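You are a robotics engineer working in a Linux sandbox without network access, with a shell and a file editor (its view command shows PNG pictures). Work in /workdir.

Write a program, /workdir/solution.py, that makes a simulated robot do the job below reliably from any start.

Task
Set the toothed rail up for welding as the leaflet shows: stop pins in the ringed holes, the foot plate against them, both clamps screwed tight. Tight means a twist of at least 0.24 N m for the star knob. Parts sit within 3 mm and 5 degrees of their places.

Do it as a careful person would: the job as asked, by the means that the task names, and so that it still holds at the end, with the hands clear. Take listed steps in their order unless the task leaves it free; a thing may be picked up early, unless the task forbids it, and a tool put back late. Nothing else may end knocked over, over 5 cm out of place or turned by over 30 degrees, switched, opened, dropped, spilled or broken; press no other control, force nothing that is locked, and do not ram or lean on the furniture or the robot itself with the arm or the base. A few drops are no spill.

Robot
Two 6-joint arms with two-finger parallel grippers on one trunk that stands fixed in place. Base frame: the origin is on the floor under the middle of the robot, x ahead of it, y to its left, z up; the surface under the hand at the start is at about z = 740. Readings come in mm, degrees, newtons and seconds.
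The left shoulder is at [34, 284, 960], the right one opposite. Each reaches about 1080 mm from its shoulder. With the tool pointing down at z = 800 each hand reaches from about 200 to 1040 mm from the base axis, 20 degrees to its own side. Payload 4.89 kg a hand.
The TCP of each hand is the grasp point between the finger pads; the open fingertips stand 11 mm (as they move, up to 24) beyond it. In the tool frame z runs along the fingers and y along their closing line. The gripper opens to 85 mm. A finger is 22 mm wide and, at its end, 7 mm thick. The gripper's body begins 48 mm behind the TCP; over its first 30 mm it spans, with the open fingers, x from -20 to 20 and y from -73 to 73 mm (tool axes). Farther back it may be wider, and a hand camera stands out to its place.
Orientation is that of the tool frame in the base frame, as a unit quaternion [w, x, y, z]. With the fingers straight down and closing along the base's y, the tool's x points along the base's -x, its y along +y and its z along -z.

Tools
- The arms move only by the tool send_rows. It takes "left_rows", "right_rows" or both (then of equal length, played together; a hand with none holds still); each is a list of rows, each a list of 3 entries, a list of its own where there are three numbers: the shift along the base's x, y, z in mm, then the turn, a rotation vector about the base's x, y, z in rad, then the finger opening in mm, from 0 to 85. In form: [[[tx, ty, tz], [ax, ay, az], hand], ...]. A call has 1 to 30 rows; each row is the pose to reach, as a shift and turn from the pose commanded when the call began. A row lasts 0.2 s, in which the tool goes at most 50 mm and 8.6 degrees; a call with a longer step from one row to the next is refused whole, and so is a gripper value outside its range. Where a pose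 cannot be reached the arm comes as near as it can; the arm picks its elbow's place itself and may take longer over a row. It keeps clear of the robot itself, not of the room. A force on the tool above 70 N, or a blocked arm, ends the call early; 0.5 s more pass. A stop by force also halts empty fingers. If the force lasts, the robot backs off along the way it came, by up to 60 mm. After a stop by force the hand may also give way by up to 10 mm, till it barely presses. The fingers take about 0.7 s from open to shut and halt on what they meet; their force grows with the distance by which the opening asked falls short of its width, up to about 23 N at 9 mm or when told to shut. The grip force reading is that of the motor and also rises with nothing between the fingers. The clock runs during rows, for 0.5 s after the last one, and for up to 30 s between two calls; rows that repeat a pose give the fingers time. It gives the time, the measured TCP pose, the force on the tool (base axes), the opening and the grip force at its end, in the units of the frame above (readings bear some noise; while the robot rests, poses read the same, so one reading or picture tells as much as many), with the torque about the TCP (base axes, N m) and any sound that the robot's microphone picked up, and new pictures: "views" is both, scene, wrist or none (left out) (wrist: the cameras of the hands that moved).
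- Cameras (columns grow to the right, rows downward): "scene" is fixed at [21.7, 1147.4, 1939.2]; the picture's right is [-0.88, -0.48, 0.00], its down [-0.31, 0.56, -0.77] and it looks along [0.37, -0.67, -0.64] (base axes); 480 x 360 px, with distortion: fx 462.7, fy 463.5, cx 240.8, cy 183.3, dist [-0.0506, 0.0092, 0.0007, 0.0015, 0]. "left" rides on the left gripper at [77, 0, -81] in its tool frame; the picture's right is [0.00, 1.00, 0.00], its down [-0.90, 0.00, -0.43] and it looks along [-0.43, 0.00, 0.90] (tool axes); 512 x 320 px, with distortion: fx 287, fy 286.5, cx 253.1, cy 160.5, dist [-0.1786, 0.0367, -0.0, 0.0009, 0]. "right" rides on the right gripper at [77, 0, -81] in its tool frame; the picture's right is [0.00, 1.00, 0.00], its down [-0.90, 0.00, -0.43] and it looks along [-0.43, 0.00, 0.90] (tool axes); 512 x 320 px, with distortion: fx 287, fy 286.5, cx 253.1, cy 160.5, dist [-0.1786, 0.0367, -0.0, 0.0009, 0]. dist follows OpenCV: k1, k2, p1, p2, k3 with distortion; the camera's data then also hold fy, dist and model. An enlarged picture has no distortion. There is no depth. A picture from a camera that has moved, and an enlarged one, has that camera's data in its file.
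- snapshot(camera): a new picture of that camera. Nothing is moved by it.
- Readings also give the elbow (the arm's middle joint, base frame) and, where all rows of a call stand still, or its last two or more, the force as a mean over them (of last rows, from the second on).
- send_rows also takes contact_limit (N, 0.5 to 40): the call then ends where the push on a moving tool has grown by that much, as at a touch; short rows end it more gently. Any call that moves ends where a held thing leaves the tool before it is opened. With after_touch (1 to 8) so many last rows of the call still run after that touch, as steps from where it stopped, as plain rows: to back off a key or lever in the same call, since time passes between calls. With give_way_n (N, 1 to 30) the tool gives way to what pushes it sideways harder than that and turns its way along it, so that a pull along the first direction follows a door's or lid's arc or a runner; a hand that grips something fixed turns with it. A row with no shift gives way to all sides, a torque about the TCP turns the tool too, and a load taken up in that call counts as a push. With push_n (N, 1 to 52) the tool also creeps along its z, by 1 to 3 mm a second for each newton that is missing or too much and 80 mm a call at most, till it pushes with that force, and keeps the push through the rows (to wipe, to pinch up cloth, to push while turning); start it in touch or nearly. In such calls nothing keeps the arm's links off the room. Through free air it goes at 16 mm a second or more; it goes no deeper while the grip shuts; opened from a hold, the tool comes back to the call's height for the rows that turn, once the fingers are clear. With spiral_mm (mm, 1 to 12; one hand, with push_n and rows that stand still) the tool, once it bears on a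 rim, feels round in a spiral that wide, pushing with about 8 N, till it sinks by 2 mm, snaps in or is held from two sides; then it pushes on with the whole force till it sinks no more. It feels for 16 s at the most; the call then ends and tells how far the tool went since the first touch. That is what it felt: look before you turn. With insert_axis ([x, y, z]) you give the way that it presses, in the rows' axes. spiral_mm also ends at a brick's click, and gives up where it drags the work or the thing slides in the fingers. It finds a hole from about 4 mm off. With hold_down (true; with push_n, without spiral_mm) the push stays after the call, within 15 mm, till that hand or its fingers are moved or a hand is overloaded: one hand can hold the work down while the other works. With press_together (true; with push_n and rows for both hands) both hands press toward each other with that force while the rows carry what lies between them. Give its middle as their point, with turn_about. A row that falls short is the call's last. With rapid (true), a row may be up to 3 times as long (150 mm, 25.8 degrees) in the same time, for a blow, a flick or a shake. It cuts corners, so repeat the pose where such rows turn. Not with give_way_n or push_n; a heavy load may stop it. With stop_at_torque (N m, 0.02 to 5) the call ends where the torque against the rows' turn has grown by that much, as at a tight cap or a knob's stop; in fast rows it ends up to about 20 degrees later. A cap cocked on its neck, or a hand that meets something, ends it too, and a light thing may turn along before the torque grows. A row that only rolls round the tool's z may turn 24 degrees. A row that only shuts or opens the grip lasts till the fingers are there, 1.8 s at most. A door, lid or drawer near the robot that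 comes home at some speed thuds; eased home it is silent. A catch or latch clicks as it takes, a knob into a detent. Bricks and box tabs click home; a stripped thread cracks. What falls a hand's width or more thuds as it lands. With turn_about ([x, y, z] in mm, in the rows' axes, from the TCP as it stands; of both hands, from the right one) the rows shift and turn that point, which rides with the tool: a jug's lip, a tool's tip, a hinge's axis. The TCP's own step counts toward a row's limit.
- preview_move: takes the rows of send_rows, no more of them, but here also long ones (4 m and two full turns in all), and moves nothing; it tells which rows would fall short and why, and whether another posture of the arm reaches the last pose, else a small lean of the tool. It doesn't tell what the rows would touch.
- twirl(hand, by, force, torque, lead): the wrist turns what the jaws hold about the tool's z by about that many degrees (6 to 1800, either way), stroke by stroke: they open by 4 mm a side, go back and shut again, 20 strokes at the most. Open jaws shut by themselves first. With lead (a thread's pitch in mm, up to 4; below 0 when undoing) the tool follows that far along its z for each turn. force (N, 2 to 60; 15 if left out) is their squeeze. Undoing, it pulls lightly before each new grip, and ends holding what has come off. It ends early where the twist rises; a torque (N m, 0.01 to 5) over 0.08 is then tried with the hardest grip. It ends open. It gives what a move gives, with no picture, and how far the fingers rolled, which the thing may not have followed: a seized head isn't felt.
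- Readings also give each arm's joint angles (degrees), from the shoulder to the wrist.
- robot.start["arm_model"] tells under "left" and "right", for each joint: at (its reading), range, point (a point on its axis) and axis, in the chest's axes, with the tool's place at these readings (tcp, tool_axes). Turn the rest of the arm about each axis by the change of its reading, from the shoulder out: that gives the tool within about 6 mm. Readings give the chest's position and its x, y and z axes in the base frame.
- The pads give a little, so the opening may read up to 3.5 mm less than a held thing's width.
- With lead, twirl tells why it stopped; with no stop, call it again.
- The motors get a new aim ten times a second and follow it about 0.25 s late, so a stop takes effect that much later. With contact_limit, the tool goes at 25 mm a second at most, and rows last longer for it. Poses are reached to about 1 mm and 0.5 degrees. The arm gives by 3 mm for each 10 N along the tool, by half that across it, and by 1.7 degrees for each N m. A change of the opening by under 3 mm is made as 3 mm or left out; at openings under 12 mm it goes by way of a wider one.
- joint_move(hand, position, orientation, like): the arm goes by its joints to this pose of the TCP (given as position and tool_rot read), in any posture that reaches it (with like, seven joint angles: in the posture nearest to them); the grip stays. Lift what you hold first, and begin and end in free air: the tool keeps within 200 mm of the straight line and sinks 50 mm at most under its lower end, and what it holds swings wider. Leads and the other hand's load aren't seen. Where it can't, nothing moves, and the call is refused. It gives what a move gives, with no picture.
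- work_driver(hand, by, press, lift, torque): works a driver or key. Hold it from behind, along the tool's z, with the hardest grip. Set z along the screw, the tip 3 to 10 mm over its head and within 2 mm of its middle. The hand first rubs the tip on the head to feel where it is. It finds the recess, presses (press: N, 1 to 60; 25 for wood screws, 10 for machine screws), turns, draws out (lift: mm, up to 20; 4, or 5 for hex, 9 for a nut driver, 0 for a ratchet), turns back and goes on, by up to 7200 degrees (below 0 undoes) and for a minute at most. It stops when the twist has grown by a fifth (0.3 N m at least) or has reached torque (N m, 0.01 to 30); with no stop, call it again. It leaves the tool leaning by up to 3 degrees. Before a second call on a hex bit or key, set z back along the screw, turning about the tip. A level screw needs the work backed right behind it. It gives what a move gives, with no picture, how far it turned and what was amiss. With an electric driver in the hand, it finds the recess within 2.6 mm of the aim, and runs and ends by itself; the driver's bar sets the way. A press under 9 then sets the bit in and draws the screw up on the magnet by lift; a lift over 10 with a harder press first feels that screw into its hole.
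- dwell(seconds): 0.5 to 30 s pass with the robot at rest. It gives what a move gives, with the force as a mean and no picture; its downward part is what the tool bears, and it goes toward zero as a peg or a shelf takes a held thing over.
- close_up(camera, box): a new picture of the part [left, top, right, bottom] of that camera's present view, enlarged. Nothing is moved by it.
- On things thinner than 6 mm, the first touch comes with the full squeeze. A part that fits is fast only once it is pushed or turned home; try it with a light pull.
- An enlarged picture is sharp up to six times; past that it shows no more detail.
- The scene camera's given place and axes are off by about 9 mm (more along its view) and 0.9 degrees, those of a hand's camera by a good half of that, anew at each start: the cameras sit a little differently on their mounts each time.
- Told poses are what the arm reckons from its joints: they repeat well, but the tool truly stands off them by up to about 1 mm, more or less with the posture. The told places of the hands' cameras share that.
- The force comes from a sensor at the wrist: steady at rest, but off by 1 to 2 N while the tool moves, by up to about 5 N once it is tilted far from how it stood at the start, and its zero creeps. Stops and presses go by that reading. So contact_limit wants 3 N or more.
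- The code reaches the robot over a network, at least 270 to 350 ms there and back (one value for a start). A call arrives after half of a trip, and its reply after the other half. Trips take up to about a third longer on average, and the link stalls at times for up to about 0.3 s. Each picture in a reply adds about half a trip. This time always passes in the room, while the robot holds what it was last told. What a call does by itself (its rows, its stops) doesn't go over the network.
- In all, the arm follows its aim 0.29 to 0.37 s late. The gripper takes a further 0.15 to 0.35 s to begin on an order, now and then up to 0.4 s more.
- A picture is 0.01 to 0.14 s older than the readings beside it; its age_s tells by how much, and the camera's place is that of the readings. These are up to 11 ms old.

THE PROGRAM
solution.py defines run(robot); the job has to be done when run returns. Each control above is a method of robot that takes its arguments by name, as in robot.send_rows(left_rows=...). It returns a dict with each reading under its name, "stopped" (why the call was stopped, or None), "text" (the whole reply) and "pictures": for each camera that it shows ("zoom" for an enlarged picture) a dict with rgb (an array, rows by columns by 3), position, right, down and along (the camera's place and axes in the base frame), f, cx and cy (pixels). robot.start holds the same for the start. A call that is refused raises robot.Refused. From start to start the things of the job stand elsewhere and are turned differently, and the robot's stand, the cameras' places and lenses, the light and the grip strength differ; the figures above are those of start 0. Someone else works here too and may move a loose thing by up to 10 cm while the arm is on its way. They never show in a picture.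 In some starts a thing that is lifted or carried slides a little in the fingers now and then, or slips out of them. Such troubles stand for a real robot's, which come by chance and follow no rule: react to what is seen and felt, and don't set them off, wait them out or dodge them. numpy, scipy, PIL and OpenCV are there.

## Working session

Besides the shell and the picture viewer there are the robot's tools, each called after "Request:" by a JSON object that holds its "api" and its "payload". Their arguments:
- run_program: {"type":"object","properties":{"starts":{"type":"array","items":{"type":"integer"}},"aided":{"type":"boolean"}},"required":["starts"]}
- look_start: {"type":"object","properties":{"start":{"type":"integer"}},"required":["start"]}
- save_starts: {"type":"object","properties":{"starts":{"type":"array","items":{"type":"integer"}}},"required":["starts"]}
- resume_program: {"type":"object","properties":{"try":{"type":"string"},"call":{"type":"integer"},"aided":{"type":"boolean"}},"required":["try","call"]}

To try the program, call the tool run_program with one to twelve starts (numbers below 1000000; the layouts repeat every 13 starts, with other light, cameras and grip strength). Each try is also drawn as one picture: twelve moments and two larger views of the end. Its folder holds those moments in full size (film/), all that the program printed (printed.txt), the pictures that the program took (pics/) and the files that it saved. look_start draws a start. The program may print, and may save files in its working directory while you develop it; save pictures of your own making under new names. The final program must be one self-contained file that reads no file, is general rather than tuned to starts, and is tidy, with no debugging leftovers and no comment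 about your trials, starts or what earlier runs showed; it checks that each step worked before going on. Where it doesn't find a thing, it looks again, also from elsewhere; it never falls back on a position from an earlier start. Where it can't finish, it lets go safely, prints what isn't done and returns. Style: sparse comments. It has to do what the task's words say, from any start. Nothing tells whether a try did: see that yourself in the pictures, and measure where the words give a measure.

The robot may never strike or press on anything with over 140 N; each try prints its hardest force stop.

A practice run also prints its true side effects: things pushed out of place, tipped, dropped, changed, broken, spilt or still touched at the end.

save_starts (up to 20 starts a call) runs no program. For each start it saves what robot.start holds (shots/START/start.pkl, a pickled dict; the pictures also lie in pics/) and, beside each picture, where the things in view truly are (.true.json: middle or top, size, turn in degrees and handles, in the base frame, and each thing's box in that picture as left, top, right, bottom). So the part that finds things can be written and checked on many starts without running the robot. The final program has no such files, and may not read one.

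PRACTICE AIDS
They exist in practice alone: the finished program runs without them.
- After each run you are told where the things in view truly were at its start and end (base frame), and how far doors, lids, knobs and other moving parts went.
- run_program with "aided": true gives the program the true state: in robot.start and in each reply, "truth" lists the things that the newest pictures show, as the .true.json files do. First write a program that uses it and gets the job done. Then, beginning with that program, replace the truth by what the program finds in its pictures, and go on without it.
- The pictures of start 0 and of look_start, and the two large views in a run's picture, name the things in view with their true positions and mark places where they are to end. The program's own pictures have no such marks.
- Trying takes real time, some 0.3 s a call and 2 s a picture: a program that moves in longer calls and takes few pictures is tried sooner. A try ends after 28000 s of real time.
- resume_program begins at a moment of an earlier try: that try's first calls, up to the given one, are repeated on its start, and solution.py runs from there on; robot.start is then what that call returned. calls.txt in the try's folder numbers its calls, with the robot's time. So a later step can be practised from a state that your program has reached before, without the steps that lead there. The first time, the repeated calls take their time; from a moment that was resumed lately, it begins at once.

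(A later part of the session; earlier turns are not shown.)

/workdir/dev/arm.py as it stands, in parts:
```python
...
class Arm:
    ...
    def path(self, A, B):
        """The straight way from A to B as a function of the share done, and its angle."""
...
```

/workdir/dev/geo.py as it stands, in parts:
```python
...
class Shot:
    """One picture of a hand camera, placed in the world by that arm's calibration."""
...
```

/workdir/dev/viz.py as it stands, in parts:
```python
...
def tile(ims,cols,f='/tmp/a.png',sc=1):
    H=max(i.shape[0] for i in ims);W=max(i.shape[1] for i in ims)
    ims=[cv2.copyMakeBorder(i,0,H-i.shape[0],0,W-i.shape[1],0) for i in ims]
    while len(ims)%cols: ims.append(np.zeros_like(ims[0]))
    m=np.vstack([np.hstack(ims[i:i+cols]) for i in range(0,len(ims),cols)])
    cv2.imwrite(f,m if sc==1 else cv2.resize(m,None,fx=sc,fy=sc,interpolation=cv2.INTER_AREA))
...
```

```bash
cd /workdir; ls; ls dev runs; wc -l dev/*.py; cat dev/geo.py
```

```text
dev
pics
runs
shots
solution.py
start0
dev:
arm.py
base.py
build.py
c1.py
c2.py
c3.py
c4.py
calib.py
devhead.py
e1.py
e2.py
e3.py
geo.py
mk.py
parts.py
viz.py

runs:
002_start8
003_start8
004_start8
005_start8
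006_start0
007_start0
007_start5
008_start1
009_start13
009_start14
009_start15
009_start16
009_start17
009_start18
009_start19
009_start20
009_start21
009_start22
009_start23
009_start24
  147 dev/arm.py
   54 dev/base.py
   10 dev/build.py
   55 dev/c1.py
    8 dev/c2.py
   15 dev/c3.py
    4 dev/c4.py
   70 dev/calib.py
   12 dev/devhead.py
   17 dev/e1.py
   46 dev/e2.py
   15 dev/e3.py
  287 dev/geo.py
   12 dev/mk.py
   44 dev/parts.py
   36 dev/viz.py
  832 total
import functools
import itertools

import cv2
import numpy as np
from scipy.ndimage import gaussian_filter1d
from scipy.spatial.transform import Rotation

X, Y, Z = np.eye(3)
inv = np.linalg.inv
norm = np.linalg.norm


def turn(axis, degrees):
    return Rotation.from_rotvec(np.radians(degrees) * np.asarray(axis, float)).as_matrix()


def pose(p=(0, 0, 0), R=None):
    T = np.eye(4)
    T[:3, 3] = p
    if R is not None:
        T[:3, :3] = R
    return T


def twist(v):
    """Pose from a shift in mm and a rotation vector in degrees."""
    return pose(v[:3], Rotation.from_rotvec(np.radians(v[3:])).as_matrix())


def untwist(T):
    return np.r_[T[:3, 3], np.degrees(Rotation.from_matrix(T[:3, :3]).as_rotvec())]


def put(T, P):
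    return np.asarray(P, float) @ T[:3, :3].T + T[:3, 3]


def unit(v):
    return v / np.maximum(norm(v, axis=-1, keepdims=True), 1e-9)


def heading(v):
    return float(np.degrees(np.arctan2(v[1], v[0])))


def wrap(angle, period=360.0):
    return (angle + period / 2) % period - period / 2


def circle(radius, centre=(0, 0), n=36):
    a = np.arange(n) * 2 * np.pi / n
    return np.c_[np.cos(a), np.sin(a)] * radius + centre


def rect(x0, x1, y0, y1):
    return np.array([[x0, y0], [x1, y0], [x1, y1], [x0, y1]], float)


DOWN = np.diag([-1.0, 1.0, -1.0])
MOUNT = pose((77, 0, -81.5), turn(Z, 90) @ turn(X, -25.5))


class Shot:
    """One picture of a hand camera, placed in the world by that arm's calibration."""

    def __init__(self, pic, fix, base, width):
        self.rgb = np.asarray(pic['rgb'])[:, :, :3].astype(np.float32)
        self.tone = 10 * np.sqrt(self.rgb + 8)
        axes = np.stack([pic['right'], pic['down'], pic['along']], 1).astype(float)
        self.told = pose(pic['position'], Rotation.from_matrix(axes).as_matrix())
        self.f = np.array([pic['f'], pic.get('fy', pic['f'])], float)
        self.c = np.array([pic['cx'], pic['cy']], float) - 0.5
        self.dist = np.asarray(pic.get('dist', np.zeros(5)), float)
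        self.size = np.array(self.rgb.shape[1::-1])
        self.width = width
        self.correct(fix, base)

    def correct(self, fix, base):
        self.T = base @ self.told @ fix
        self.tool = base @ self.told @ inv(MOUNT)
        self.eye = self.T[:3, 3]
        self.screens = [(fingers(round(self.width)), self.tool)]

    def pixel(self, Q):
        """Pixels of points given in the camera's frame."""
        z = np.maximum(Q[..., 2], 1e-3)
        x, y = np.clip(Q[..., 0] / z, -2.5, 2.5), np.clip(Q[..., 1] / z, -2.5, 2.5)
        k1, k2, p1, p2, k3 = self.dist
        r2 = x * x + y * y
        k = 1 + r2 * (k1 + r2 * (k2 + r2 * k3))
        u = x * k + 2 * p1 * x * y + p2 * (r2 + 2 * x * x)
        v = y * k + 2 * p2 * x * y + p1 * (r2 + 2 * y * y)
        return np.stack([u, v], -1) * self.f + self.c

    def project(self, P):
        return self.pixel(put(inv(self.T), P))

    def ray(self, uv):
        K = np.array([[self.f[0], 0, self.c[0]], [0, self.f[1], self.c[1]], [0, 0, 1]])
        xy = cv2.undistortPointsIter(np.asarray(uv, float).reshape(-1, 1, 2), K, self.dist, None, None,
                                     (cv2.TERM_CRITERIA_COUNT, 20, 0))[:, 0]
        return np.c_[xy, np.ones(len(xy))] @ self.T[:3, :3].T

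    def at_height(self, uv, z):
        d = self.ray(uv)
        return self.eye + d * ((z - self.eye[2]) / np.minimum(d[:, 2], -1e-3))[:, None]

    def inside(self, uv, margin=0):
        return np.all((uv >= margin) & (uv <= self.size - 1 - margin), axis=-1)

    def sample(self, uv, image=None):
        image = self.rgb if image is None else image
        flat = np.asarray(uv, np.float32).reshape(-1, 2)
        grid = np.resize(flat, (len(flat) // 1024 + 1, 1024, 2))
        out = cv2.remap(image, grid, None, cv2.INTER_LINEAR, borderMode=cv2.BORDER_REPLICATE)
        return out.reshape((-1,) + image.shape[2:])[:len(flat)].reshape(uv.shape[:-1] + image.shape[2:])


def along(loop, step, closed=True):
    """Evenly spaced points of a polygon, with the tangents there."""
    a = loop if closed else loop[:-1]
    d = (np.roll(loop, -1, 0) - loop)[:len(a)]
    length = norm(d, axis=1)
    ends = np.cumsum(length)
    n = max(int(ends[-1] / step), 2)
    s = (np.arange(n) + 0.5) * ends[-1] / n
    i = np.searchsorted(ends, s)
    t = d[i] / length[i, None]
    return a[i] + t * (s - ends[i] + length[i])[:, None], t


class Solid:
    """An outline with holes, extruded from z0 to z1 in its own frame."""
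    CELL = 0.25

    def __init__(self, loops, z0, z1, frame=None, step=2.0, ends=(0, 1)):
        self.loops, self.z, self.step = [np.asarray(l, float) for l in loops], (z0, z1), step
        self.frame = np.eye(4) if frame is None else frame
        self.low = self.loops[0].min(0) - 1
        size = ((self.loops[0].max(0) + 1 - self.low) / self.CELL).astype(int)
        mask = np.zeros(size[::-1], np.uint8)
        for k, loop in enumerate(self.loops):
            cv2.fillPoly(mask, [np.round((loop - self.low) / self.CELL * 8).astype(np.int32)], int(k == 0), shift=3)
        self.mask = cv2.erode(mask, np.ones((3, 3), np.uint8)).astype(bool)
        rims = [along(loop, step) for loop in self.loops]
        p, t = np.vstack([r[0] for r in rims]), np.vstack([r[1] for r in rims])
        self.rim = [(np.c_[p, np.full(len(p), self.z[e])], np.c_[t, np.zeros(len(p))]) for e in ends]

    def hides(self, P, eye):
        back = inv(self.frame)
        P, eye = put(back, P), put(back, eye)
        d = eye - P
        low = np.r_[self.low + 1, self.z[0] + 0.2]
        high = np.r_[self.loops[0].max(0), self.z[1] - 0.2]
        safe = np.where(np.abs(d) < 1e-9, 1e-9, d)
        a, b = (low - P) / safe, (high - P) / safe
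        t0, t1 = np.maximum(np.minimum(a, b).max(1), 0), np.minimum(np.maximum(a, b).min(1), 1)
        hit = np.flatnonzero(t1 > t0)
        t = t0[hit, None] + (t1 - t0)[hit, None] * np.linspace(0.01, 0.99, 14)
        ij = np.round((P[hit, None, :2] + t[..., None] * d[hit, None, :2] - self.low) / self.CELL).astype(int)
        ij = np.clip(ij, 0, np.array(self.mask.shape[::-1]) - 1)
        out = np.zeros(len(P), bool)
        out[hit] = self.mask[ij[..., 1], ij[..., 0]].any(1)
        return out

    def edges(self, eye):
        """Rims, sharp corners and the outline of round sides, as points and tangents."""
        eye = put(inv(self.frame), eye)
        found = list(self.rim)
        n = max(int((self.z[1] - self.z[0]) / self.step), 1)
        zs = self.z[0] + (np.arange(n) + 0.5) * (self.z[1] - self.z[0]) / n
        for loop in self.loops:
            after = unit(np.roll(loop, -1, 0) - loop)
            before, sight = np.roll(after, 1, 0), eye[:2] - loop
            sides = [t[:, 0] * sight[:, 1] - t[:, 1] * sight[:, 0] for t in (before, after)]
            corners = loop[((after * before).sum(1) < 0.85) | (sides[0] * sides[1] < 0)]
            P = np.c_[np.repeat(corners, n, 0), np.tile(zs, len(corners))]
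            found.append((P, np.tile(Z, (len(P), 1))))
        return put(self.frame, np.vstack([f[0] for f in found])), np.vstack([f[1] for f in found]) @ self.frame[:3, :3].T


class Part:
    """Solids, plus marks: closed lines (loop, z) that only show."""

    def __init__(self, name, solids, marks=(), step=2.0):
        self.name, self.solids = name, solids
        self.marks = [(np.c_[p, np.full(len(p), z)], np.c_[t, np.zeros(len(p))])
                      for loop, z in marks for p, t in [along(loop, step)]]
        self.hull = np.vstack([put(s.frame, np.c_[s.loops[0], np.full(len(s.loops[0]), z)])
                               for s in solids for z in s.z])

    def hides(self, T, P, eye):
        back = inv(T)
        P, eye = put(back, P), put(back, eye)
        return np.any([s.hides(P, eye) for s in self.solids], axis=0)

    def visible(self, T, shot, others=(), margin=3):
        """The edges that a shot shows, in the part's frame."""
        found = [s.edges(put(inv(T), shot.eye)) for s in self.solids] + self.marks
        P, t = np.vstack([f[0] for f in found]), np.vstack([f[1] for f in found])
        W = put(T, P)
        keep = shot.inside(shot.project(W), margin)
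        keep &= np.abs((unit(W - shot.eye) * (t @ T[:3, :3].T)).sum(1)) < 0.97
        for part, place in [(self, T), *shot.screens, *others]:
            if keep.any():
                keep[keep] = ~part.hides(place, W[keep], shot.eye)
        return P[keep], t[keep]


def normals(shot, W, t):
    uv = shot.project(W)
    d = unit(shot.project(W + 0.1 * t) - uv)
    return uv, np.stack([-d[:, 1], d[:, 0]], 1)


def profiles(shot, uv, n, reach):
    """Edge strength across each edge point, every half pixel."""
    s = np.arange(-reach - 2, reach + 2.01, 0.5)
    line = uv[:, None] + s[:, None] * n[:, None]
    t = np.stack([n[:, 1], -n[:, 0]], 1)[:, None]
    tone = sum(shot.sample(line + k * t, shot.tone) for k in (-1.2, 0, 1.2)) / 3
    return s, 2 * norm(gaussian_filter1d(tone, 1.3, axis=1, order=1, mode='nearest'), axis=2)


def match(shot, uv, n, reach):
    """Offset of the likeliest edge along each normal, and its weight."""
    s, g = profiles(shot, uv, n, reach)
    mid = g[:, 1:-1]
    peak = (mid >= g[:, :-2]) & (mid > g[:, 2:]) & (np.abs(s[1:-1]) <= reach)
    merit = peak * np.sqrt(mid) * np.exp(-0.5 * (s[1:-1] / (0.6 * reach)) ** 2)
    k, rows = merit.argmax(1) + 1, np.arange(len(uv))
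    a, b, c = g[rows, k - 1], g[rows, k], g[rows, k + 1]
    offset = s[k] + 0.25 * (a - c) / np.minimum(a - 2 * b + c, -1e-6)
    return offset, np.clip((b - 2.0) / 6.0, 0, 1) * (merit.max(1) > 0)


def solve(residual, weight, sigma, scale, start=None, rounds=4):
    """Robust Gauss-Newton; sigma is each parameter's prior spread about zero."""
    x = np.zeros(len(sigma)) if start is None else start.copy()
    free = np.flatnonzero(sigma)
    r = residual(x)
    J = np.stack([(residual(x + 1e-3 * np.eye(len(x))[k]) - r) / 1e-3 for k in free], 1)
    prior = 1 / np.asarray(sigma, float)[free] ** 2
    step = np.zeros(len(free))
    for _ in range(rounds):
        w = weight / (1 + ((r + J @ step) / scale) ** 2) ** 2 / scale ** 2
        step = -np.linalg.solve(J.T @ (J * w[:, None]) + np.diag(prior), J.T @ (w * r) + prior * x[free])
    x[free] += step
    return x


def tip(width):
    """How far the fingertips stand beyond the TCP at an opening."""
    return np.sqrt(57.0 ** 2 - (width / 2 - 5.5) ** 2) - 32.3


def box(x0, x1, y0, y1, z0, z1, **options):
    return Solid([rect(x0, x1, y0, y1)], z0, z1, **options)


def finger_boxes(width):
    h, e = width / 2, tip(width)
    half = [(11, h, h + 7, e - 38, e), (11, h + 5, h + 14, e - 46, e - 6), (14, h + 3, h + 32, e - 58, e - 43),
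            (14, h + 3, (h + 32 + max(68, h + 33)) / 2, e - 72, e - 56), (20, 8, max(68, h + 33), -95, e - 70)]
    return [(-x, x, *sorted((side * y0, side * y1)), z0, z1) for x, y0, y1, z0, z1 in half for side in (-1, 1)]


@functools.lru_cache(None)
def fingers(width):
    """The fingers, a little too large, as something that hides the view."""
    return Part('fingers', [box(x0 - 1.5, x1 + 1.5, y0 - 0.8, y1 + 0.8, z0, z1 + 1.5, step=50)
                            for x0, x1, y0, y1, z0, z1 in finger_boxes(width)[:6]])


@functools.lru_cache(None)
def hand_points(width):
    """Points all over the hand and wrist, in the tool's frame."""
    rest = [(-20, 20, -45, 45, -100, -48), (-38, 38, -38, 38, -200, -98), (62, 100, -22, 22, -120, -80),
            (-57, -32, -20, 20, -124, -84), (-60, 60, -60, 60, -300, -190)]
    points = []
    for k, b in enumerate(finger_boxes(width) + rest):
        step = 2.5 if k < 4 else 7 if k < 13 else 20
        G = np.stack(np.meshgrid(*[np.linspace(b[i], b[i + 1], int((b[i + 1] - b[i]) / step) + 2)
                                   for i in (0, 2, 4)]), -1).reshape(-1, 3)
        points.append(G[((G == b[::2]) | (G == b[1::2])).any(1)])
    return np.vstack(points)
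```

```bash
cd /workdir/dev; cat parts.py arm.py calib.py
```

```text
from geo import *  # dev


TABLE_Z = 740.0
FIXTURE_HEIGHT = 36.0
RINGS = np.array([[-125, -25, 0], [-75, 25, 0], [25, 25, 0]], float)
STUDS = np.array([[-100, -55, 0], [50, -55, 0]], float)
STUD_TOP = 30.0
UPRIGHT = pose(R=turn(X, 90))


def plate(*loops):
    return Solid(loops, -2.5, 2.5, UPRIGHT)


def toothed_outline():
    line = [(-100, 0), (-82, 0), (-82, -7), (-62, -7), (-62, 0), (40, 0), (40, -7), (70, -7), (70, 0), (87, 0), (87, 42)]
    for x, notch in ((74.5, None), (39.9, 23), (5.3, None), (-29.3, -47), (-63.9, None)):
        line += [(x + 10.7, 42), (x + 6, 54), (x - 6, 54), (x - 10.7, 42)]
        if notch:
            line += [(notch + 3, 42), (notch + 3, 21), (notch - 3, 21), (notch - 3, 42)]
    return line + [(-100, 42)]


def star_outline():
    corners = [(r, 60 * k + a) for k in range(6) for r, a in ((20, -8.5), (20, 8.5), (15, 21.5), (15, 38.5))]
    return [r * turn(Z, a)[:2, 0] for r, a in corners]


FIXTURE = Part('fixture', [box(-150, 150, -100, 100, -12, 0, step=4, ends=(1,))],
               marks=[(circle(r, c[:2]), 0.3) for c in RINGS for r in (12.3, 15.5)])
STUD = Part('stud', [Solid([circle(4)], 0, STUD_TOP)])
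PIN = Part('stop pin', [Solid([circle(12)], 0, 23, step=1.5), Solid([circle(7.8)], -13.2, 0, step=1.5, ends=(0,))],
           marks=[(circle(10.9), 24)], step=1.5)
FOOT = Part('foot plate', [Solid([rect(-100, 100, -25, 25), rect(-82.5, -61.5, -3, 3), rect(39.5, 70.5, -3, 3),
                                  rect(86.5, 92.5, -10.5, 10.5)], 0, 8)])
TOOTHED = Part('toothed plate', [plate(toothed_outline())])
RIB = Part('rib', [plate([(-24, 0), (-3, 0), (-3, 21.5), (3, 21.5), (3, 0), (24, 0), (24, 36), (18, 42), (-18, 42),
                          (-24, 36)])])
END = Part('end plate', [plate(np.vstack([[(-24, 0), (-10, 0), (-10, -7), (10, -7), (10, 0), (24, 0)],
                                          circle(24, (0, 40))[:19]]), circle(5, (0, 48)))])
CLAMP = Part('clamp', [Solid([rect(-28, 30, -11, 11), circle(4.75)], 8, 20, step=1.5),
                       box(-28, -18, -11, 11, 0, 8, step=1.5, ends=(0,))])
KNOB = Part('knob', [Solid([star_outline()], 9, 25, step=1.5), Solid([circle(9)], 0, 9, step=1.5, ends=(0,))])
from parts import *  # dev


class GiveUp(Exception):
    """A step that cannot be finished."""


class Arm:
    """One arm. Poses are in the world frame, which calibration ties to the fixture."""

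    def __init__(self, robot, name):
        self.robot, self.name = robot, name
        self.side = 1 if name == 'left' else -1
        start = robot.start
        model = start['arm_model'][name]
        chest = pose(start['chest position'], np.transpose(start['chest axes']))
        self.used = [k for k, axis in enumerate(model['axis']) if any(axis)]
        self.axes = unit(np.array(model['axis'])[self.used] @ chest[:3, :3].T)
        self.pivots = put(chest, np.array(model['point'])[self.used])
        self.zero, self.range = np.array(model['at'])[self.used], np.array(model['range'])[self.used]
        self.tcp = chest @ pose(model['tcp'], Rotation.from_matrix(np.transpose(model['tool_axes'])).as_matrix())
        self.fix, self.base, self.bias = np.eye(4), np.eye(4), np.zeros(3)
        self.read(start)
        self.opening = self.width
        self.wide = Shot(start['pictures'][name], self.fix, self.base, self.width)
        self.T = self.wide.tool
        self.bias = self.T[:3, 3] - self.felt[:3, 3]
        self.sightings, self.moved = 0, False

    def read(self, reply):
        w, x, y, z = reply[self.name + '_tool_rot']
        self.felt = self.base @ pose(reply[self.name + '_position'] + self.bias, Rotation.from_quat([x, y, z, w]).as_matrix())
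        self.width = float(reply[self.name + '_gripper_width'])
        self.force = np.array(reply[self.name + '_contact_force'], float)
        self.torque = np.array(reply[self.name + '_wrist_torque'], float)
        self.angles = np.array(reply[self.name + '_joint angles'])[self.used]

    def joints(self, T, margin=5.0):
        """Joint angles that give a pose, or None where it is out of reach."""
        q = self.zero.copy()
        roll = heading((self.tcp[:3, :3].T @ T[:3, :3] @ self.swing(T[:3, :3].T @ self.tcp[:3, 2], Z).T)[:, 0])
        q[5] += roll * np.sign(self.axes[5] @ self.tcp[:3, 2])
        for _ in range(30):
            M, axes, pivots = np.eye(4), [], []
            turns = Rotation.from_rotvec(self.axes * np.radians(q - self.zero)[:, None]).as_matrix()
            for axis, pivot, R in zip(self.axes, self.pivots, turns):
                axes.append(M[:3, :3] @ axis)
                pivots.append(put(M, pivot))
                M = M @ pose(pivot - R @ pivot, R)
            M = M @ self.tcp
            error = np.r_[T[:3, 3] - M[:3, 3], 300 * Rotation.from_matrix(T[:3, :3] @ M[:3, :3].T).as_rotvec()]
            if norm(error) < 0.5:
                q[5] = wrap(q[5])
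                room = np.minimum(q - self.range[:, 0], self.range[:, 1] - q)
                return q if room.min() >= margin and room[2] >= 2.5 * margin else None
            J = np.vstack([np.cross(axes, M[:3, 3] - pivots).T, 300 * np.transpose(axes)])
            step = np.degrees(np.linalg.solve(J.T @ J + 30 * np.eye(6), J.T @ error))
            q += step * min(1, 25 / np.abs(step).max())
            q[2] = max(q[2], 3)
        return None

    @staticmethod
    def swing(a, b, share=1.0):
        """The least rotation that takes direction a to b, or a share of it."""
        axis = np.cross(a, b)
        return turn(unit(axis), share * np.degrees(np.arctan2(norm(axis), a @ b)))

    def path(self, A, B):
        """The straight way from A to B as a function of the share done, and its angle."""
        roll = heading((A[:3, :3].T @ self.swing(B[:3, 2], A[:3, 2]) @ B[:3, :3])[:, 0])
        if abs(roll) > 20:
            ends = [self.joints(T, -5) for T in (A, B)]
            if all(q is not None for q in ends):
                wrist = (ends[1][5] - ends[0][5]) * np.sign(self.axes[5] @ self.tcp[:3, 2])
                roll = wrist + wrap(roll - wrist)
        lean = np.degrees(np.arccos(np.clip(A[:3, 2] @ B[:3, 2], -1, 1)))
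        return (lambda s: pose(A[:3, 3] + s * (B[:3, 3] - A[:3, 3]),
                               self.swing(A[:3, 2], B[:3, 2], s) @ A[:3, :3] @ turn(Z, s * roll))), np.hypot(lean, roll)

    def send(self, poses, openings, **options):
        """Plays poses as rows; True if the call ran to its end."""
        back, turned, rows = self.base[:3, :3].T, np.zeros(3), []
        for T, opening in zip(poses, np.broadcast_to(openings, len(poses))):
            turned = Rotation.from_matrix(T[:3, :3] @ self.T[:3, :3].T).as_rotvec()
            rows.append([(back @ (T[:3, 3] - self.T[:3, 3])).tolist(), (back @ turned).tolist(),
                         float(np.clip(opening, 0, 85))])
        reply = self.robot.send_rows(**{self.name + '_rows': rows}, **options)
        log('send', self.name, len(rows), options, untwist(inv(self.T) @ poses[-1]), reply['stopped'], reply[self.name + '_contact_force'], reply[self.name + '_wrist_torque'], reply[self.name + '_gripper_width'], level=2)  # dev
        self.read(reply)
        self.opening, self.stop = rows[-1][2], reply['stopped']
        short = 'out of reach' in reply['text']
        if short: log('SHORT', [l for l in reply['text'].split('\n') if 'out of reach' in l])  # dev
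        self.moved = True
        if short or 'push_n' in options or 'give_way_n' in options:
            self.T, self.sightings = self.felt, 0
        elif self.stop:
            line = [self.T, *poses]
            shares = np.linspace(0, 1, 21)
            stops = [A @ twist(s * untwist(inv(A) @ B)) for A, B in zip(line, line[1:]) for s in shares]
            near = min(stops, key=lambda T: norm(untwist(inv(T) @ self.felt)))
            self.T = near if norm(near[:3, 3] - self.felt[:3, 3]) < 3 else self.felt
            self.sightings = min(self.sightings, 3 if self.T is near else 0)
        else:
            self.T = poses[-1]
        return not (self.stop or short)

    def move(self, T, opening=None, pace=45.0, **options):
        """Goes straight to a pose, at most `pace` mm a row; False if it was stopped."""
        opening = self.opening if opening is None else opening
        way, angle = self.path(self.T, T)
        steps = max(norm(T[:3, 3] - self.T[:3, 3]) / pace, angle / 8.0)
        n = int(np.ceil(steps + 1e-6)) if 'contact_limit' in options else int(np.ceil(steps + min(steps, 2) + 1e-6))
        speed = np.ones(n) if 'contact_limit' in options else np.minimum(np.minimum(np.arange(n), np.arange(n)[::-1]) + 1, 3)
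        poses = [way(s) for s in np.cumsum(speed) / speed.sum()]
        size = max(1, min(30, int(170 * speed.sum() / (speed.max() * max(angle, 1)))))
        return all(self.send(poses[k:k + size], opening, **options) for k in range(0, n, size))

    def shift(self, by, **options):
        return self.move(pose(by) @ self.T, **options)

    def grip(self, opening):
        self.send([self.T, self.T], opening)

    def look(self, at=None, radius=None, free=True):
        """A picture, enlarged about a point if one is given. In free air it also tells where the tool is."""
        if at is None:
            pic = self.robot.snapshot(camera=self.name)['pictures'][self.name]
        else:
            Q = put(inv(self.T @ MOUNT @ self.fix), at)
            size = self.wide.size
            half = np.clip(self.wide.f[0] * radius / norm(Q), size[1] / 10, size[1] / 2) * size / size[1]
            middle = np.clip(self.wide.pixel(Q), half, size - half)
            pic = self.robot.close_up(camera=self.name, box=np.r_[middle - half, middle + half].round().tolist())['pictures']['zoom']
        shot = Shot(pic, self.fix, self.base, self.width)
        shot.id = record(self, pic)  # dev
        if free and self.moved:
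            # The arm settles up to half a millimetre off its command, so the command is known as a running mean.
            error = untwist(inv(self.T) @ shot.tool)
            self.sightings = 1 if np.abs(error).max() > 1.5 else min(self.sightings + 1, 8)
            self.T, self.moved = self.T @ twist(error / self.sightings), False
        return shot

    def aim(self, at, distance, yaw=0.0, pitch=0.0, above=5.0):
        """The tool pose from which the camera sees a point, `above` degrees over the picture's middle."""
        R = turn(Z, yaw) @ turn(Y, -pitch) @ DOWN
        sight = R @ MOUNT[:3, :3] @ turn(X, above) @ Z
        return pose(at - distance * sight - R @ MOUNT[:3, 3], R)
from arm import *  # dev


def ring_centres(shot, z):
    """Where a shot shows yellow rings round something dark, taken to lie at height z."""
    r, g, b = np.moveaxis(shot.rgb + 4, 2, 0)
    yellow = np.minimum(r, 1.25 * g) - 1.25 * b
    centres = []
    for share in (0.5, 0.35, 0.22):
        mask = (yellow > share * np.percentile(yellow, 99.9)).astype(np.uint8)
        lines, family = cv2.findContours(mask, cv2.RETR_CCOMP, cv2.CHAIN_APPROX_NONE)
        for line, kin in zip(lines, [] if family is None else family[0]):
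            if kin[3] >= 0 and len(line) > 12:
                inner, outer = (shot.at_height(c[:, 0], z) for c in (line, lines[kin[3]]))
                centre = inner.mean(0)
                a, b = norm(inner - centre, axis=1), norm(outer - centre, axis=1)
                if 9 < a.mean() < 15 and 13 < np.median(b) < 20 and a.std() < 1.6 and all(norm(centre - c) > 20 for c in centres):
                    centres.append(centre)
    return centres


def fixture_from_rings(centres):
    for trio in itertools.permutations(centres, 3):
        F = pose(R=turn(Z, heading(trio[2] - trio[0]) - heading(RINGS[2] - RINGS[0])))
        F[:3, 3] = np.mean(trio - put(F, RINGS), 0)
        if norm(put(F, RINGS) - trio, axis=1).max() < 8:
            return F
    return None


def calibrate(shots, F, height_known=False):
    """The camera's mounting error and the fixture's pose, from several views of the fixture."""
    sigma = np.array([6, 6, 6, 1, 1, 1, 20, 20, 0.15 if height_known else 10, 0.15, 0.15, 5, 0.5], float)
    pairs = []
    for shot in shots:
        for centre in ring_centres(shot, F[2, 3]):
            gaps = norm(put(F, RINGS) - centre, axis=1)
            if gaps.min() < 30:
                pairs.append((shot, RINGS[gaps.argmin()], shot.project(centre)))
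    if len(pairs) < 2 * len(shots):
        return None

    def seen(x, shot, P):
        return shot.pixel(put(inv(shot.told @ twist(x[:6])) @ F @ twist(x[6:12]), P))

    x = np.zeros(13)
    for scale in (30, 10, 3, 1):
        x = solve(lambda x: np.concatenate([seen(x, s, P) - uv for s, P, uv in pairs]), 1.0, sigma, scale, x)
    for reach in (2.0, 1.5, 1.5):
        T, edges = F @ twist(x[6:12]), []
        for shot in shots:
            shot.correct(twist(x[:6]), np.eye(4))
            P, t = FIXTURE.visible(T, shot, [(STUD, T @ pose(s)) for s in STUDS])
            outward = np.cross(t, Z)
            keep = (P[:, 2] > 0) | (((put(inv(T), shot.eye) - P) * outward).sum(1) < 0) & (P[:, 2] == 0)
            uv, n = normals(shot, put(T, P[keep]), t[keep] @ T[:3, :3].T)
            offset, weight = match(shot, uv, n, reach)
            radius = norm(P[keep, None] - RINGS, axis=2).min(1)
            glow = np.where(radius < 16, np.sign(radius - 14), 0)
            edges.append((shot, P[keep], uv + n * offset[:, None], n, weight, glow))

        def residual(x):
            return np.concatenate([((seen(x, s, P) - uv) * n).sum(1) + x[12] * glow
                                   for s, P, uv, n, _, glow in edges])

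        weights = np.concatenate([e[4] for e in edges])
        x = solve(residual, 0.1 * weights, sigma, 0.7, x)
    error = np.median(np.abs(residual(x))[weights > 0.5])
    log('calibration', x, error, len(pairs))  # dev
    return (twist(x[:6]), F @ twist(x[6:12])) if error < 0.35 else None
```

```bash
cd /workdir/dev; cat devhead.py build.py viz.py e2.py mk.py
```

```text
import pickle as _pk, numpy as _np, builtins as _b
_np.set_printoptions(precision=2, suppress=True, linewidth=220)
_N = [0]
def log(*a, level=1):
    if level == 1: print(*a)
    with open('trace.txt', 'a') as f: print(*a, file=f)
def record(arm, pic):
    _N[0] += 1
    _pk.dump(dict(pic=pic, fix=arm.fix, base=arm.base, width=arm.width), open('s%03d.pkl' % _N[0], 'wb'))
    log('shot', _N[0], arm.name, level=2)
    return _N[0]
_b.log, _b.record = log, record
import sys,re
final='--final' in sys.argv
mods=[a for a in sys.argv[1:] if not a.startswith('--')]
out=[] if final else [open('/workdir/dev/devhead.py').read()]
for m in mods:
    L=open(f'/workdir/dev/{m}.py').read().split('\n')
    L=[l for l in L if not re.match(r'from \w+ import \*',l)]
    if final: L=[l for l in L if not l.endswith('# dev')]
    out.append('\n'.join(L).strip('\n')+'\n')
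open('/workdir/solution.py','w').write('\n\n'.join(out))
from geo import *
import pickle
np.set_printoptions(precision=2,suppress=True,linewidth=200)
def overlay(shot, items, others=(), sc=2, crop=None):
    im=cv2.resize(np.clip(255*(shot.rgb[:,:,::-1]/255)**0.75,0,255).astype(np.uint8),None,fx=sc,fy=sc,interpolation=cv2.INTER_CUBIC)
    allu=[]
    for k,(part,T) in enumerate(items):
        P,t=part.visible(T,shot,list(others)+[it for j,it in enumerate(items) if j!=k])
        U=(shot.project(put(T,P))+.5)*sc-.5; allu.append(U)
        for u in U: cv2.circle(im,tuple(np.round(u*16).astype(int)),12,[(0,255,0),(255,255,0),(255,0,255),(0,128,255)][k%4],-1,cv2.LINE_AA,4)
    if crop and len(allu[0]):
        c=(allu[0].min(0)+allu[0].max(0))/2
        im=cv2.getRectSubPix(im,crop,tuple(map(float,np.round(c))))
    return im
def tile(ims,cols,f='/tmp/a.png',sc=1):
    H=max(i.shape[0] for i in ims);W=max(i.shape[1] for i in ims)
    ims=[cv2.copyMakeBorder(i,0,H-i.shape[0],0,W-i.shape[1],0) for i in ims]
    while len(ims)%cols: ims.append(np.zeros_like(ims[0]))
    m=np.vstack([np.hstack(ims[i:i+cols]) for i in range(0,len(ims),cols)])
    cv2.imwrite(f,m if sc==1 else cv2.resize(m,None,fx=sc,fy=sc,interpolation=cv2.INTER_AREA))
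def rectify(shot,T,x0,x1,y0,y1,ppm,grid=10):
    xs=np.arange(x0,x1,1/ppm); ys=np.arange(y1,y0,-1/ppm)
    G=np.stack(np.meshgrid(xs,ys),-1); P=np.concatenate([G,np.zeros(G.shape[:2]+(1,))],-1)
    im=np.clip(255*(np.clip(shot.sample(shot.project(put(T,P)))[:,:,::-1],0,255)/255)**.7,0,255).astype(np.uint8).copy()
    if grid:
        for x in np.arange(np.ceil(x0/grid)*grid,x1,grid):
            cv2.putText(im,'%d'%x,(int((x-x0)*ppm)-8,10),0,.35,(255,255,255))
            for y in np.arange(np.ceil(y0/grid)*grid,y1,grid):
                cv2.drawMarker(im,(int(round((x-x0)*ppm)),int(round((y1-y)*ppm))),(255,255,0),0,5)
        for y in np.arange(np.ceil(y0/grid)*grid,y1,grid): cv2.putText(im,'%d'%y,(0,int((y1-y)*ppm)+4),0,.35,(255,255,255))
    return im
import glob,builtins
builtins.log=lambda *a,level=1: print(*a) if level==1 else None
def rundir(n): return glob.glob(f'/workdir/runs/{n:03d}_*')[0]
def load(n,k):
    d=pickle.load(open(f'{rundir(n)}/s{k:03d}.pkl','rb')); s=Shot(d['pic'],d['fix'],d['base'],d['width']); s.id=k; return s
from calib import *
def run(robot):
    import pickle
    L, R = Arm(robot, 'left'), Arm(robot, 'right')
    truth = list(robot.start['truth'])
    info = dict(survey=[], looks=[], cal={})
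    park = lambda a: a.move(pose([480, 450 * a.side, 1060], DOWN))
    park(R)
    L.move(L.aim(np.array([690, 0, 776.]), 400, 0, -10))
    F = fixture_from_rings(ring_centres(L.look(), 776))
    world = None
    for A in (L, R):
        shots = []
        for yaw, pitch, dist in ((0, 22, 270), (-60, -10, 230), (-120, -8, 270), (0, -12, 210), (120, -8, 240), (60, 0, 280)):
            T = A.aim(put(F, [-45, 0, 0]), dist, yaw, pitch)
            A.move(T); shots.append(A.look())
        info['cal'][A.name] = [s.id for s in shots]
        fix, G = calibrate(shots, F)
        A.move(pose(put(G, [0, -50, tip(12) + 8]), DOWN), 12)
        A.shift([0, 0, -16], pace=2, contact_limit=4)
        z = A.look(free=False).tool[2, 3] - tip(A.width); log('touch', z, G[2, 3], A.force)
        A.shift([0, 0, 100], opening=85)
        G[2, 3] = z
        fix, G = calibrate(shots, G, True)
        if world is None: world = pose(G[:3, 3], turn(Z, heading(G[:, 0])))
        A.fix, A.base = fix, world @ inv(G)
        A.T = A.base @ A.T
        info[A.name] = (fix, A.base); info['F'] = world; log(untwist(G))
        for x, y, pitch in ((190, 150, 5), (130, 330, 0), (-50, 330, -12)):
            A.move(A.aim(np.array([world[0, 3] + x, world[1, 3] + y * A.side, 740.]), 400, 0, pitch))
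            info['survey'].append(A.look().id)
            o = robot.close_up(camera=A.name, box=[0, 0, 512, 320]); truth += list(o.get('truth', []))
        seen = {(t['name'], tuple(t['centre'])): t for t in truth}
        for t in seen.values():
            if t['name'] in (('stop pin', 'star knob', 'strap clamp') if A is R else ('slotted foot plate', 'plate holder')):
                c = np.array(t['centre']); ids = []
                for dist, pitch0, above in ((210, -10, 12), (230, 20, 0)) if A is R else ((280, -10, 12), (280, 20, 0)):
                    for pitch in range(pitch0, 40, 3):
                        T = A.aim(c, dist, 0, pitch, above)
                        if A.joints(T) is not None: break
                    T[2, 3] = max(T[2, 3], 850)
                    A.move(T); ids.append(A.look(c, 60 if A is R else 90).id)
                info['looks'].append((t, ids))
        park(A)
    info['truth'] = list(seen.values())
    pickle.dump(info, open('info.pkl', 'wb'))
import sys,pickle,cv2,numpy as np
def load(f):
    if f.endswith('.png'): return cv2.imread(f)
    return pickle.load(open(f,'rb'))['rgb'][:,:,::-1]
cols=int(sys.argv[1]); rot=int(sys.argv[2]); sc=float(sys.argv[3])
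ims=[load(f) for f in sys.argv[4:]]
if rot: ims=[cv2.rotate(i,cv2.ROTATE_180) for i in ims]
H=max(i.shape[0] for i in ims);W=max(i.shape[1] for i in ims)
ims=[cv2.copyMakeBorder(i,0,H-i.shape[0],0,W-i.shape[1],0) for i in ims]
while len(ims)%cols: ims.append(np.zeros_like(ims[0]))
m=np.vstack([np.hstack(ims[i:i+cols]) for i in range(0,len(ims),cols)])
cv2.imwrite('/tmp/a.png',cv2.resize(m,None,fx=sc,fy=sc,interpolation=cv2.INTER_CUBIC if sc>1 else cv2.INTER_AREA))
```

```bash
cd /workdir/dev; cat >> viz.py <<'EOF'
def dataset(st):
    d=glob.glob(f'/workdir/runs/*_start{st}')[0] if isinstance(st,int) else st
    return d,pickle.load(open(d+'/info.pkl','rb'))
def shot_of(d,k):
    p=pickle.load(open(f'{d}/s{k:03d}.pkl','rb')); s=Shot(p['pic'],p['fix'],p['base'],p['width']); s.id=k; return s
def bgr(s): return np.clip(s.rgb[:,:,::-1],0,255).astype(np.uint8).copy()
def rundir(n,st='*'): return sorted(glob.glob(f'/workdir/runs/{n:03d}_start{st}'))[0]
def load(n,k,st='*'): return shot_of(rundir(n,st),k)
EOF
nproc; free -g; python3 - <<'EOF'
import sys; sys.path.insert(0,'/workdir/dev')
from viz import *
d,info=dataset(13)
print(info['survey'],[(t['name'],i) for t,i in info['looks']])
for t in info['truth']: print(t)
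ims=[bgr(shot_of(d,k)) for k in info['survey']]
tile(ims,3)
EOF
```

```text
2
               total        used        free      shared  buff/cache   available
Mem:               3           0           3           0           0           3
Swap:              0           0           0
[9, 10, 11, 23, 24, 25] [('slotted foot plate', [12, 13]), ('plate holder', [14, 15]), ('stop pin', [26, 27]), ('stop pin', [28, 29]), ('stop pin', [30, 31]), ('strap clamp', [32, 33]), ('strap clamp', [34, 35]), ('star knob', [36, 37]), ('star knob', [38, 39])]
{'name': 'stop pin', 'centre': [904.0, -169.0, 752.0], 'size': [24.0, 24.0, 38.0], 'yaw': -58.0, 'tilt': 90, 'foot_top_z': [738.0, 766.0]}
{'name': 'stop pin', 'centre': [877.0, -308.0, 752.0], 'size': [24.0, 24.0, 38.0], 'yaw': -109.0, 'tilt': 90, 'foot_top_z': [738.0, 766.0]}
{'name': 'stop pin', 'centre': [988.0, -354.0, 759.0], 'size': [24.0, 24.0, 38.0], 'yaw': -92.0, 'tilt': 0, 'foot_top_z': [740.0, 778.0]}
{'name': 'slotted foot plate', 'centre': [631.0, 235.0, 756.0], 'size': [200.0, 50.0, 8.0], 'yaw': -84.0, 'tilt': 0, 'foot_top_z': [752.0, 760.0]}
{'name': 'toothed plate', 'centre': [778.0, 235.0, 776.0], 'size': [187.0, 5.0, 61.0], 'yaw': -95.0, 'tilt': 0, 'foot_top_z': [746.0, 807.0]}
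{'name': 'notched rib', 'centre': [721.0, 320.0, 767.0], 'size': [48.0, 5.0, 42.0], 'yaw': -95.0, 'tilt': 0, 'foot_top_z': [746.0, 788.0]}
{'name': 'notched rib', 'centre': [714.0, 239.0, 767.0], 'size': [48.0, 5.0, 42.0], 'yaw': -95.0, 'tilt': 0, 'foot_top_z': [746.0, 788.0]}
{'name': 'round-topped end plate', 'centre': [707.0, 157.0, 781.0], 'size': [48.0, 5.0, 71.0], 'yaw': -95.0, 'tilt': 0, 'foot_top_z': [746.0, 817.0]}
{'name': 'strap clamp', 'centre': [590.0, -102.0, 747.0], 'size': [22.0, 58.0, 20.0], 'yaw': -83.0, 'tilt': 9, 'foot_top_z': [732.0, 761.0]}
{'name': 'strap clamp', 'centre': [686.0, -359.0, 750.0], 'size': [22.0, 58.0, 20.0], 'yaw': -92.0, 'tilt': 0, 'foot_top_z': [740.0, 760.0]}
{'name': 'star knob', 'centre': [579.0, -204.0, 752.0], 'size': [35.0, 35.0, 25.0], 'yaw': 53.0, 'tilt': 0, 'foot_top_z': [740.0, 765.0]}
{'name': 'star knob', 'centre': [654.0, -305.0, 752.0], 'size': [35.0, 35.0, 25.0], 'yaw': -37.0, 'tilt': 0, 'foot_top_z': [740.0, 765.0]}
{'name': 'plate rest', 'centre': [631.0, 238.0, 746.0], 'size': [81.0, 70.0, 12.0], 'yaw': -84.0, 'tilt': 0, 'foot_top_z': [740.0, 752.0]}
{'name': 'plate holder', 'centre': [746.0, 236.0, 751.0], 'size': [230.0, 100.0, 22.0], 'yaw': -95.0, 'tilt': 0, 'foot_top_z': [740.0, 762.0]}
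{'name': 'batten', 'centre': [708.0, -330.0, 744.0], 'size': [110.0, 16.0, 8.0], 'yaw': -92.0, 'tilt': 0, 'foot_top_z': [740.0, 748.0]}
{'name': 'pin block', 'centre': [814.0, -266.0, 751.0], 'size': [170.0, 44.0, 22.0], 'yaw': -111.0, 'tilt': 0, 'foot_top_z': [740.0, 762.0]}
{'name': 'leaflet', 'centre': [1054.0, 49.0, 873.0], 'size': [420.0, 193.0, 265.0], 'yaw': -85.0, 'tilt': 0, 'foot_top_z': [740.0, 1005.0]}
```

View /tmp/a.png

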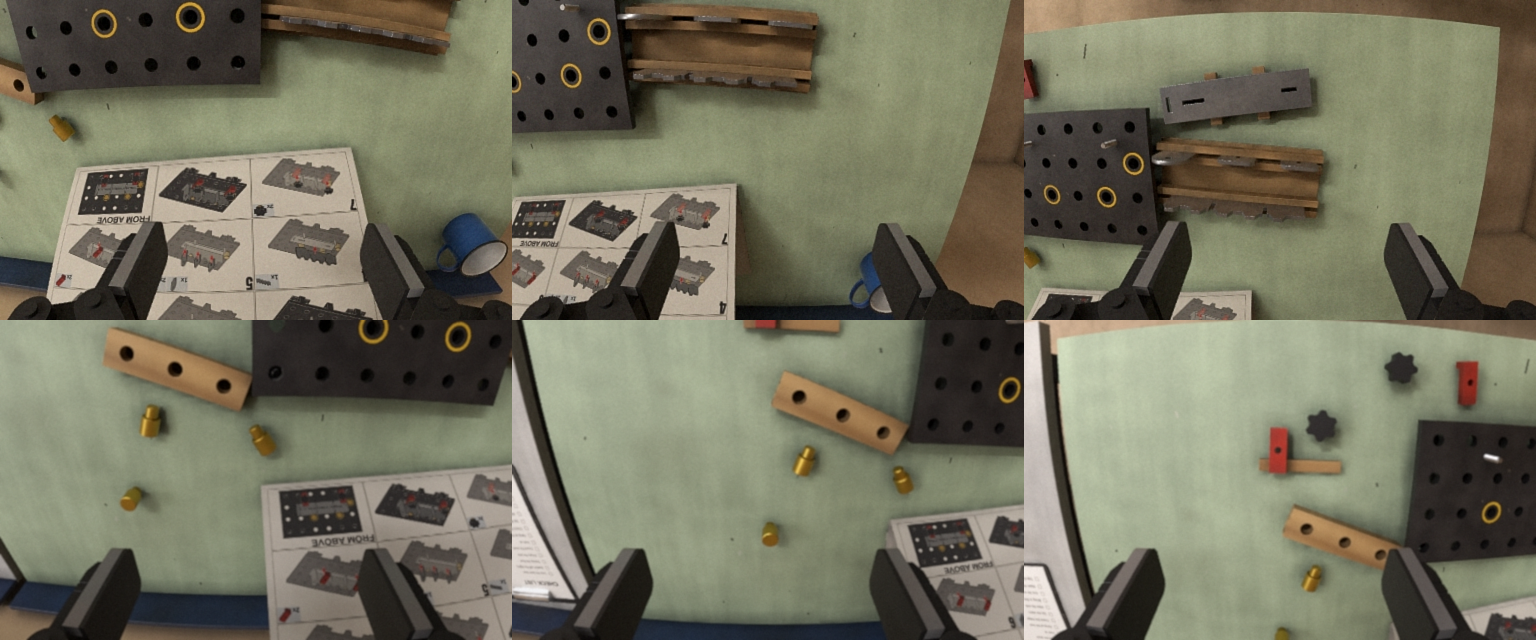

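```bash
cd /workdir/dev; python3 - <<'EOF'
from viz import *
ims=[]
for st in range(13,25):
    d,info=dataset(st)
    ims+=[bgr(shot_of(d,info['survey'][k])) for k in (2,5)]
tile(ims,4,sc=0.75)
EOF
```

```text
(no output)
```

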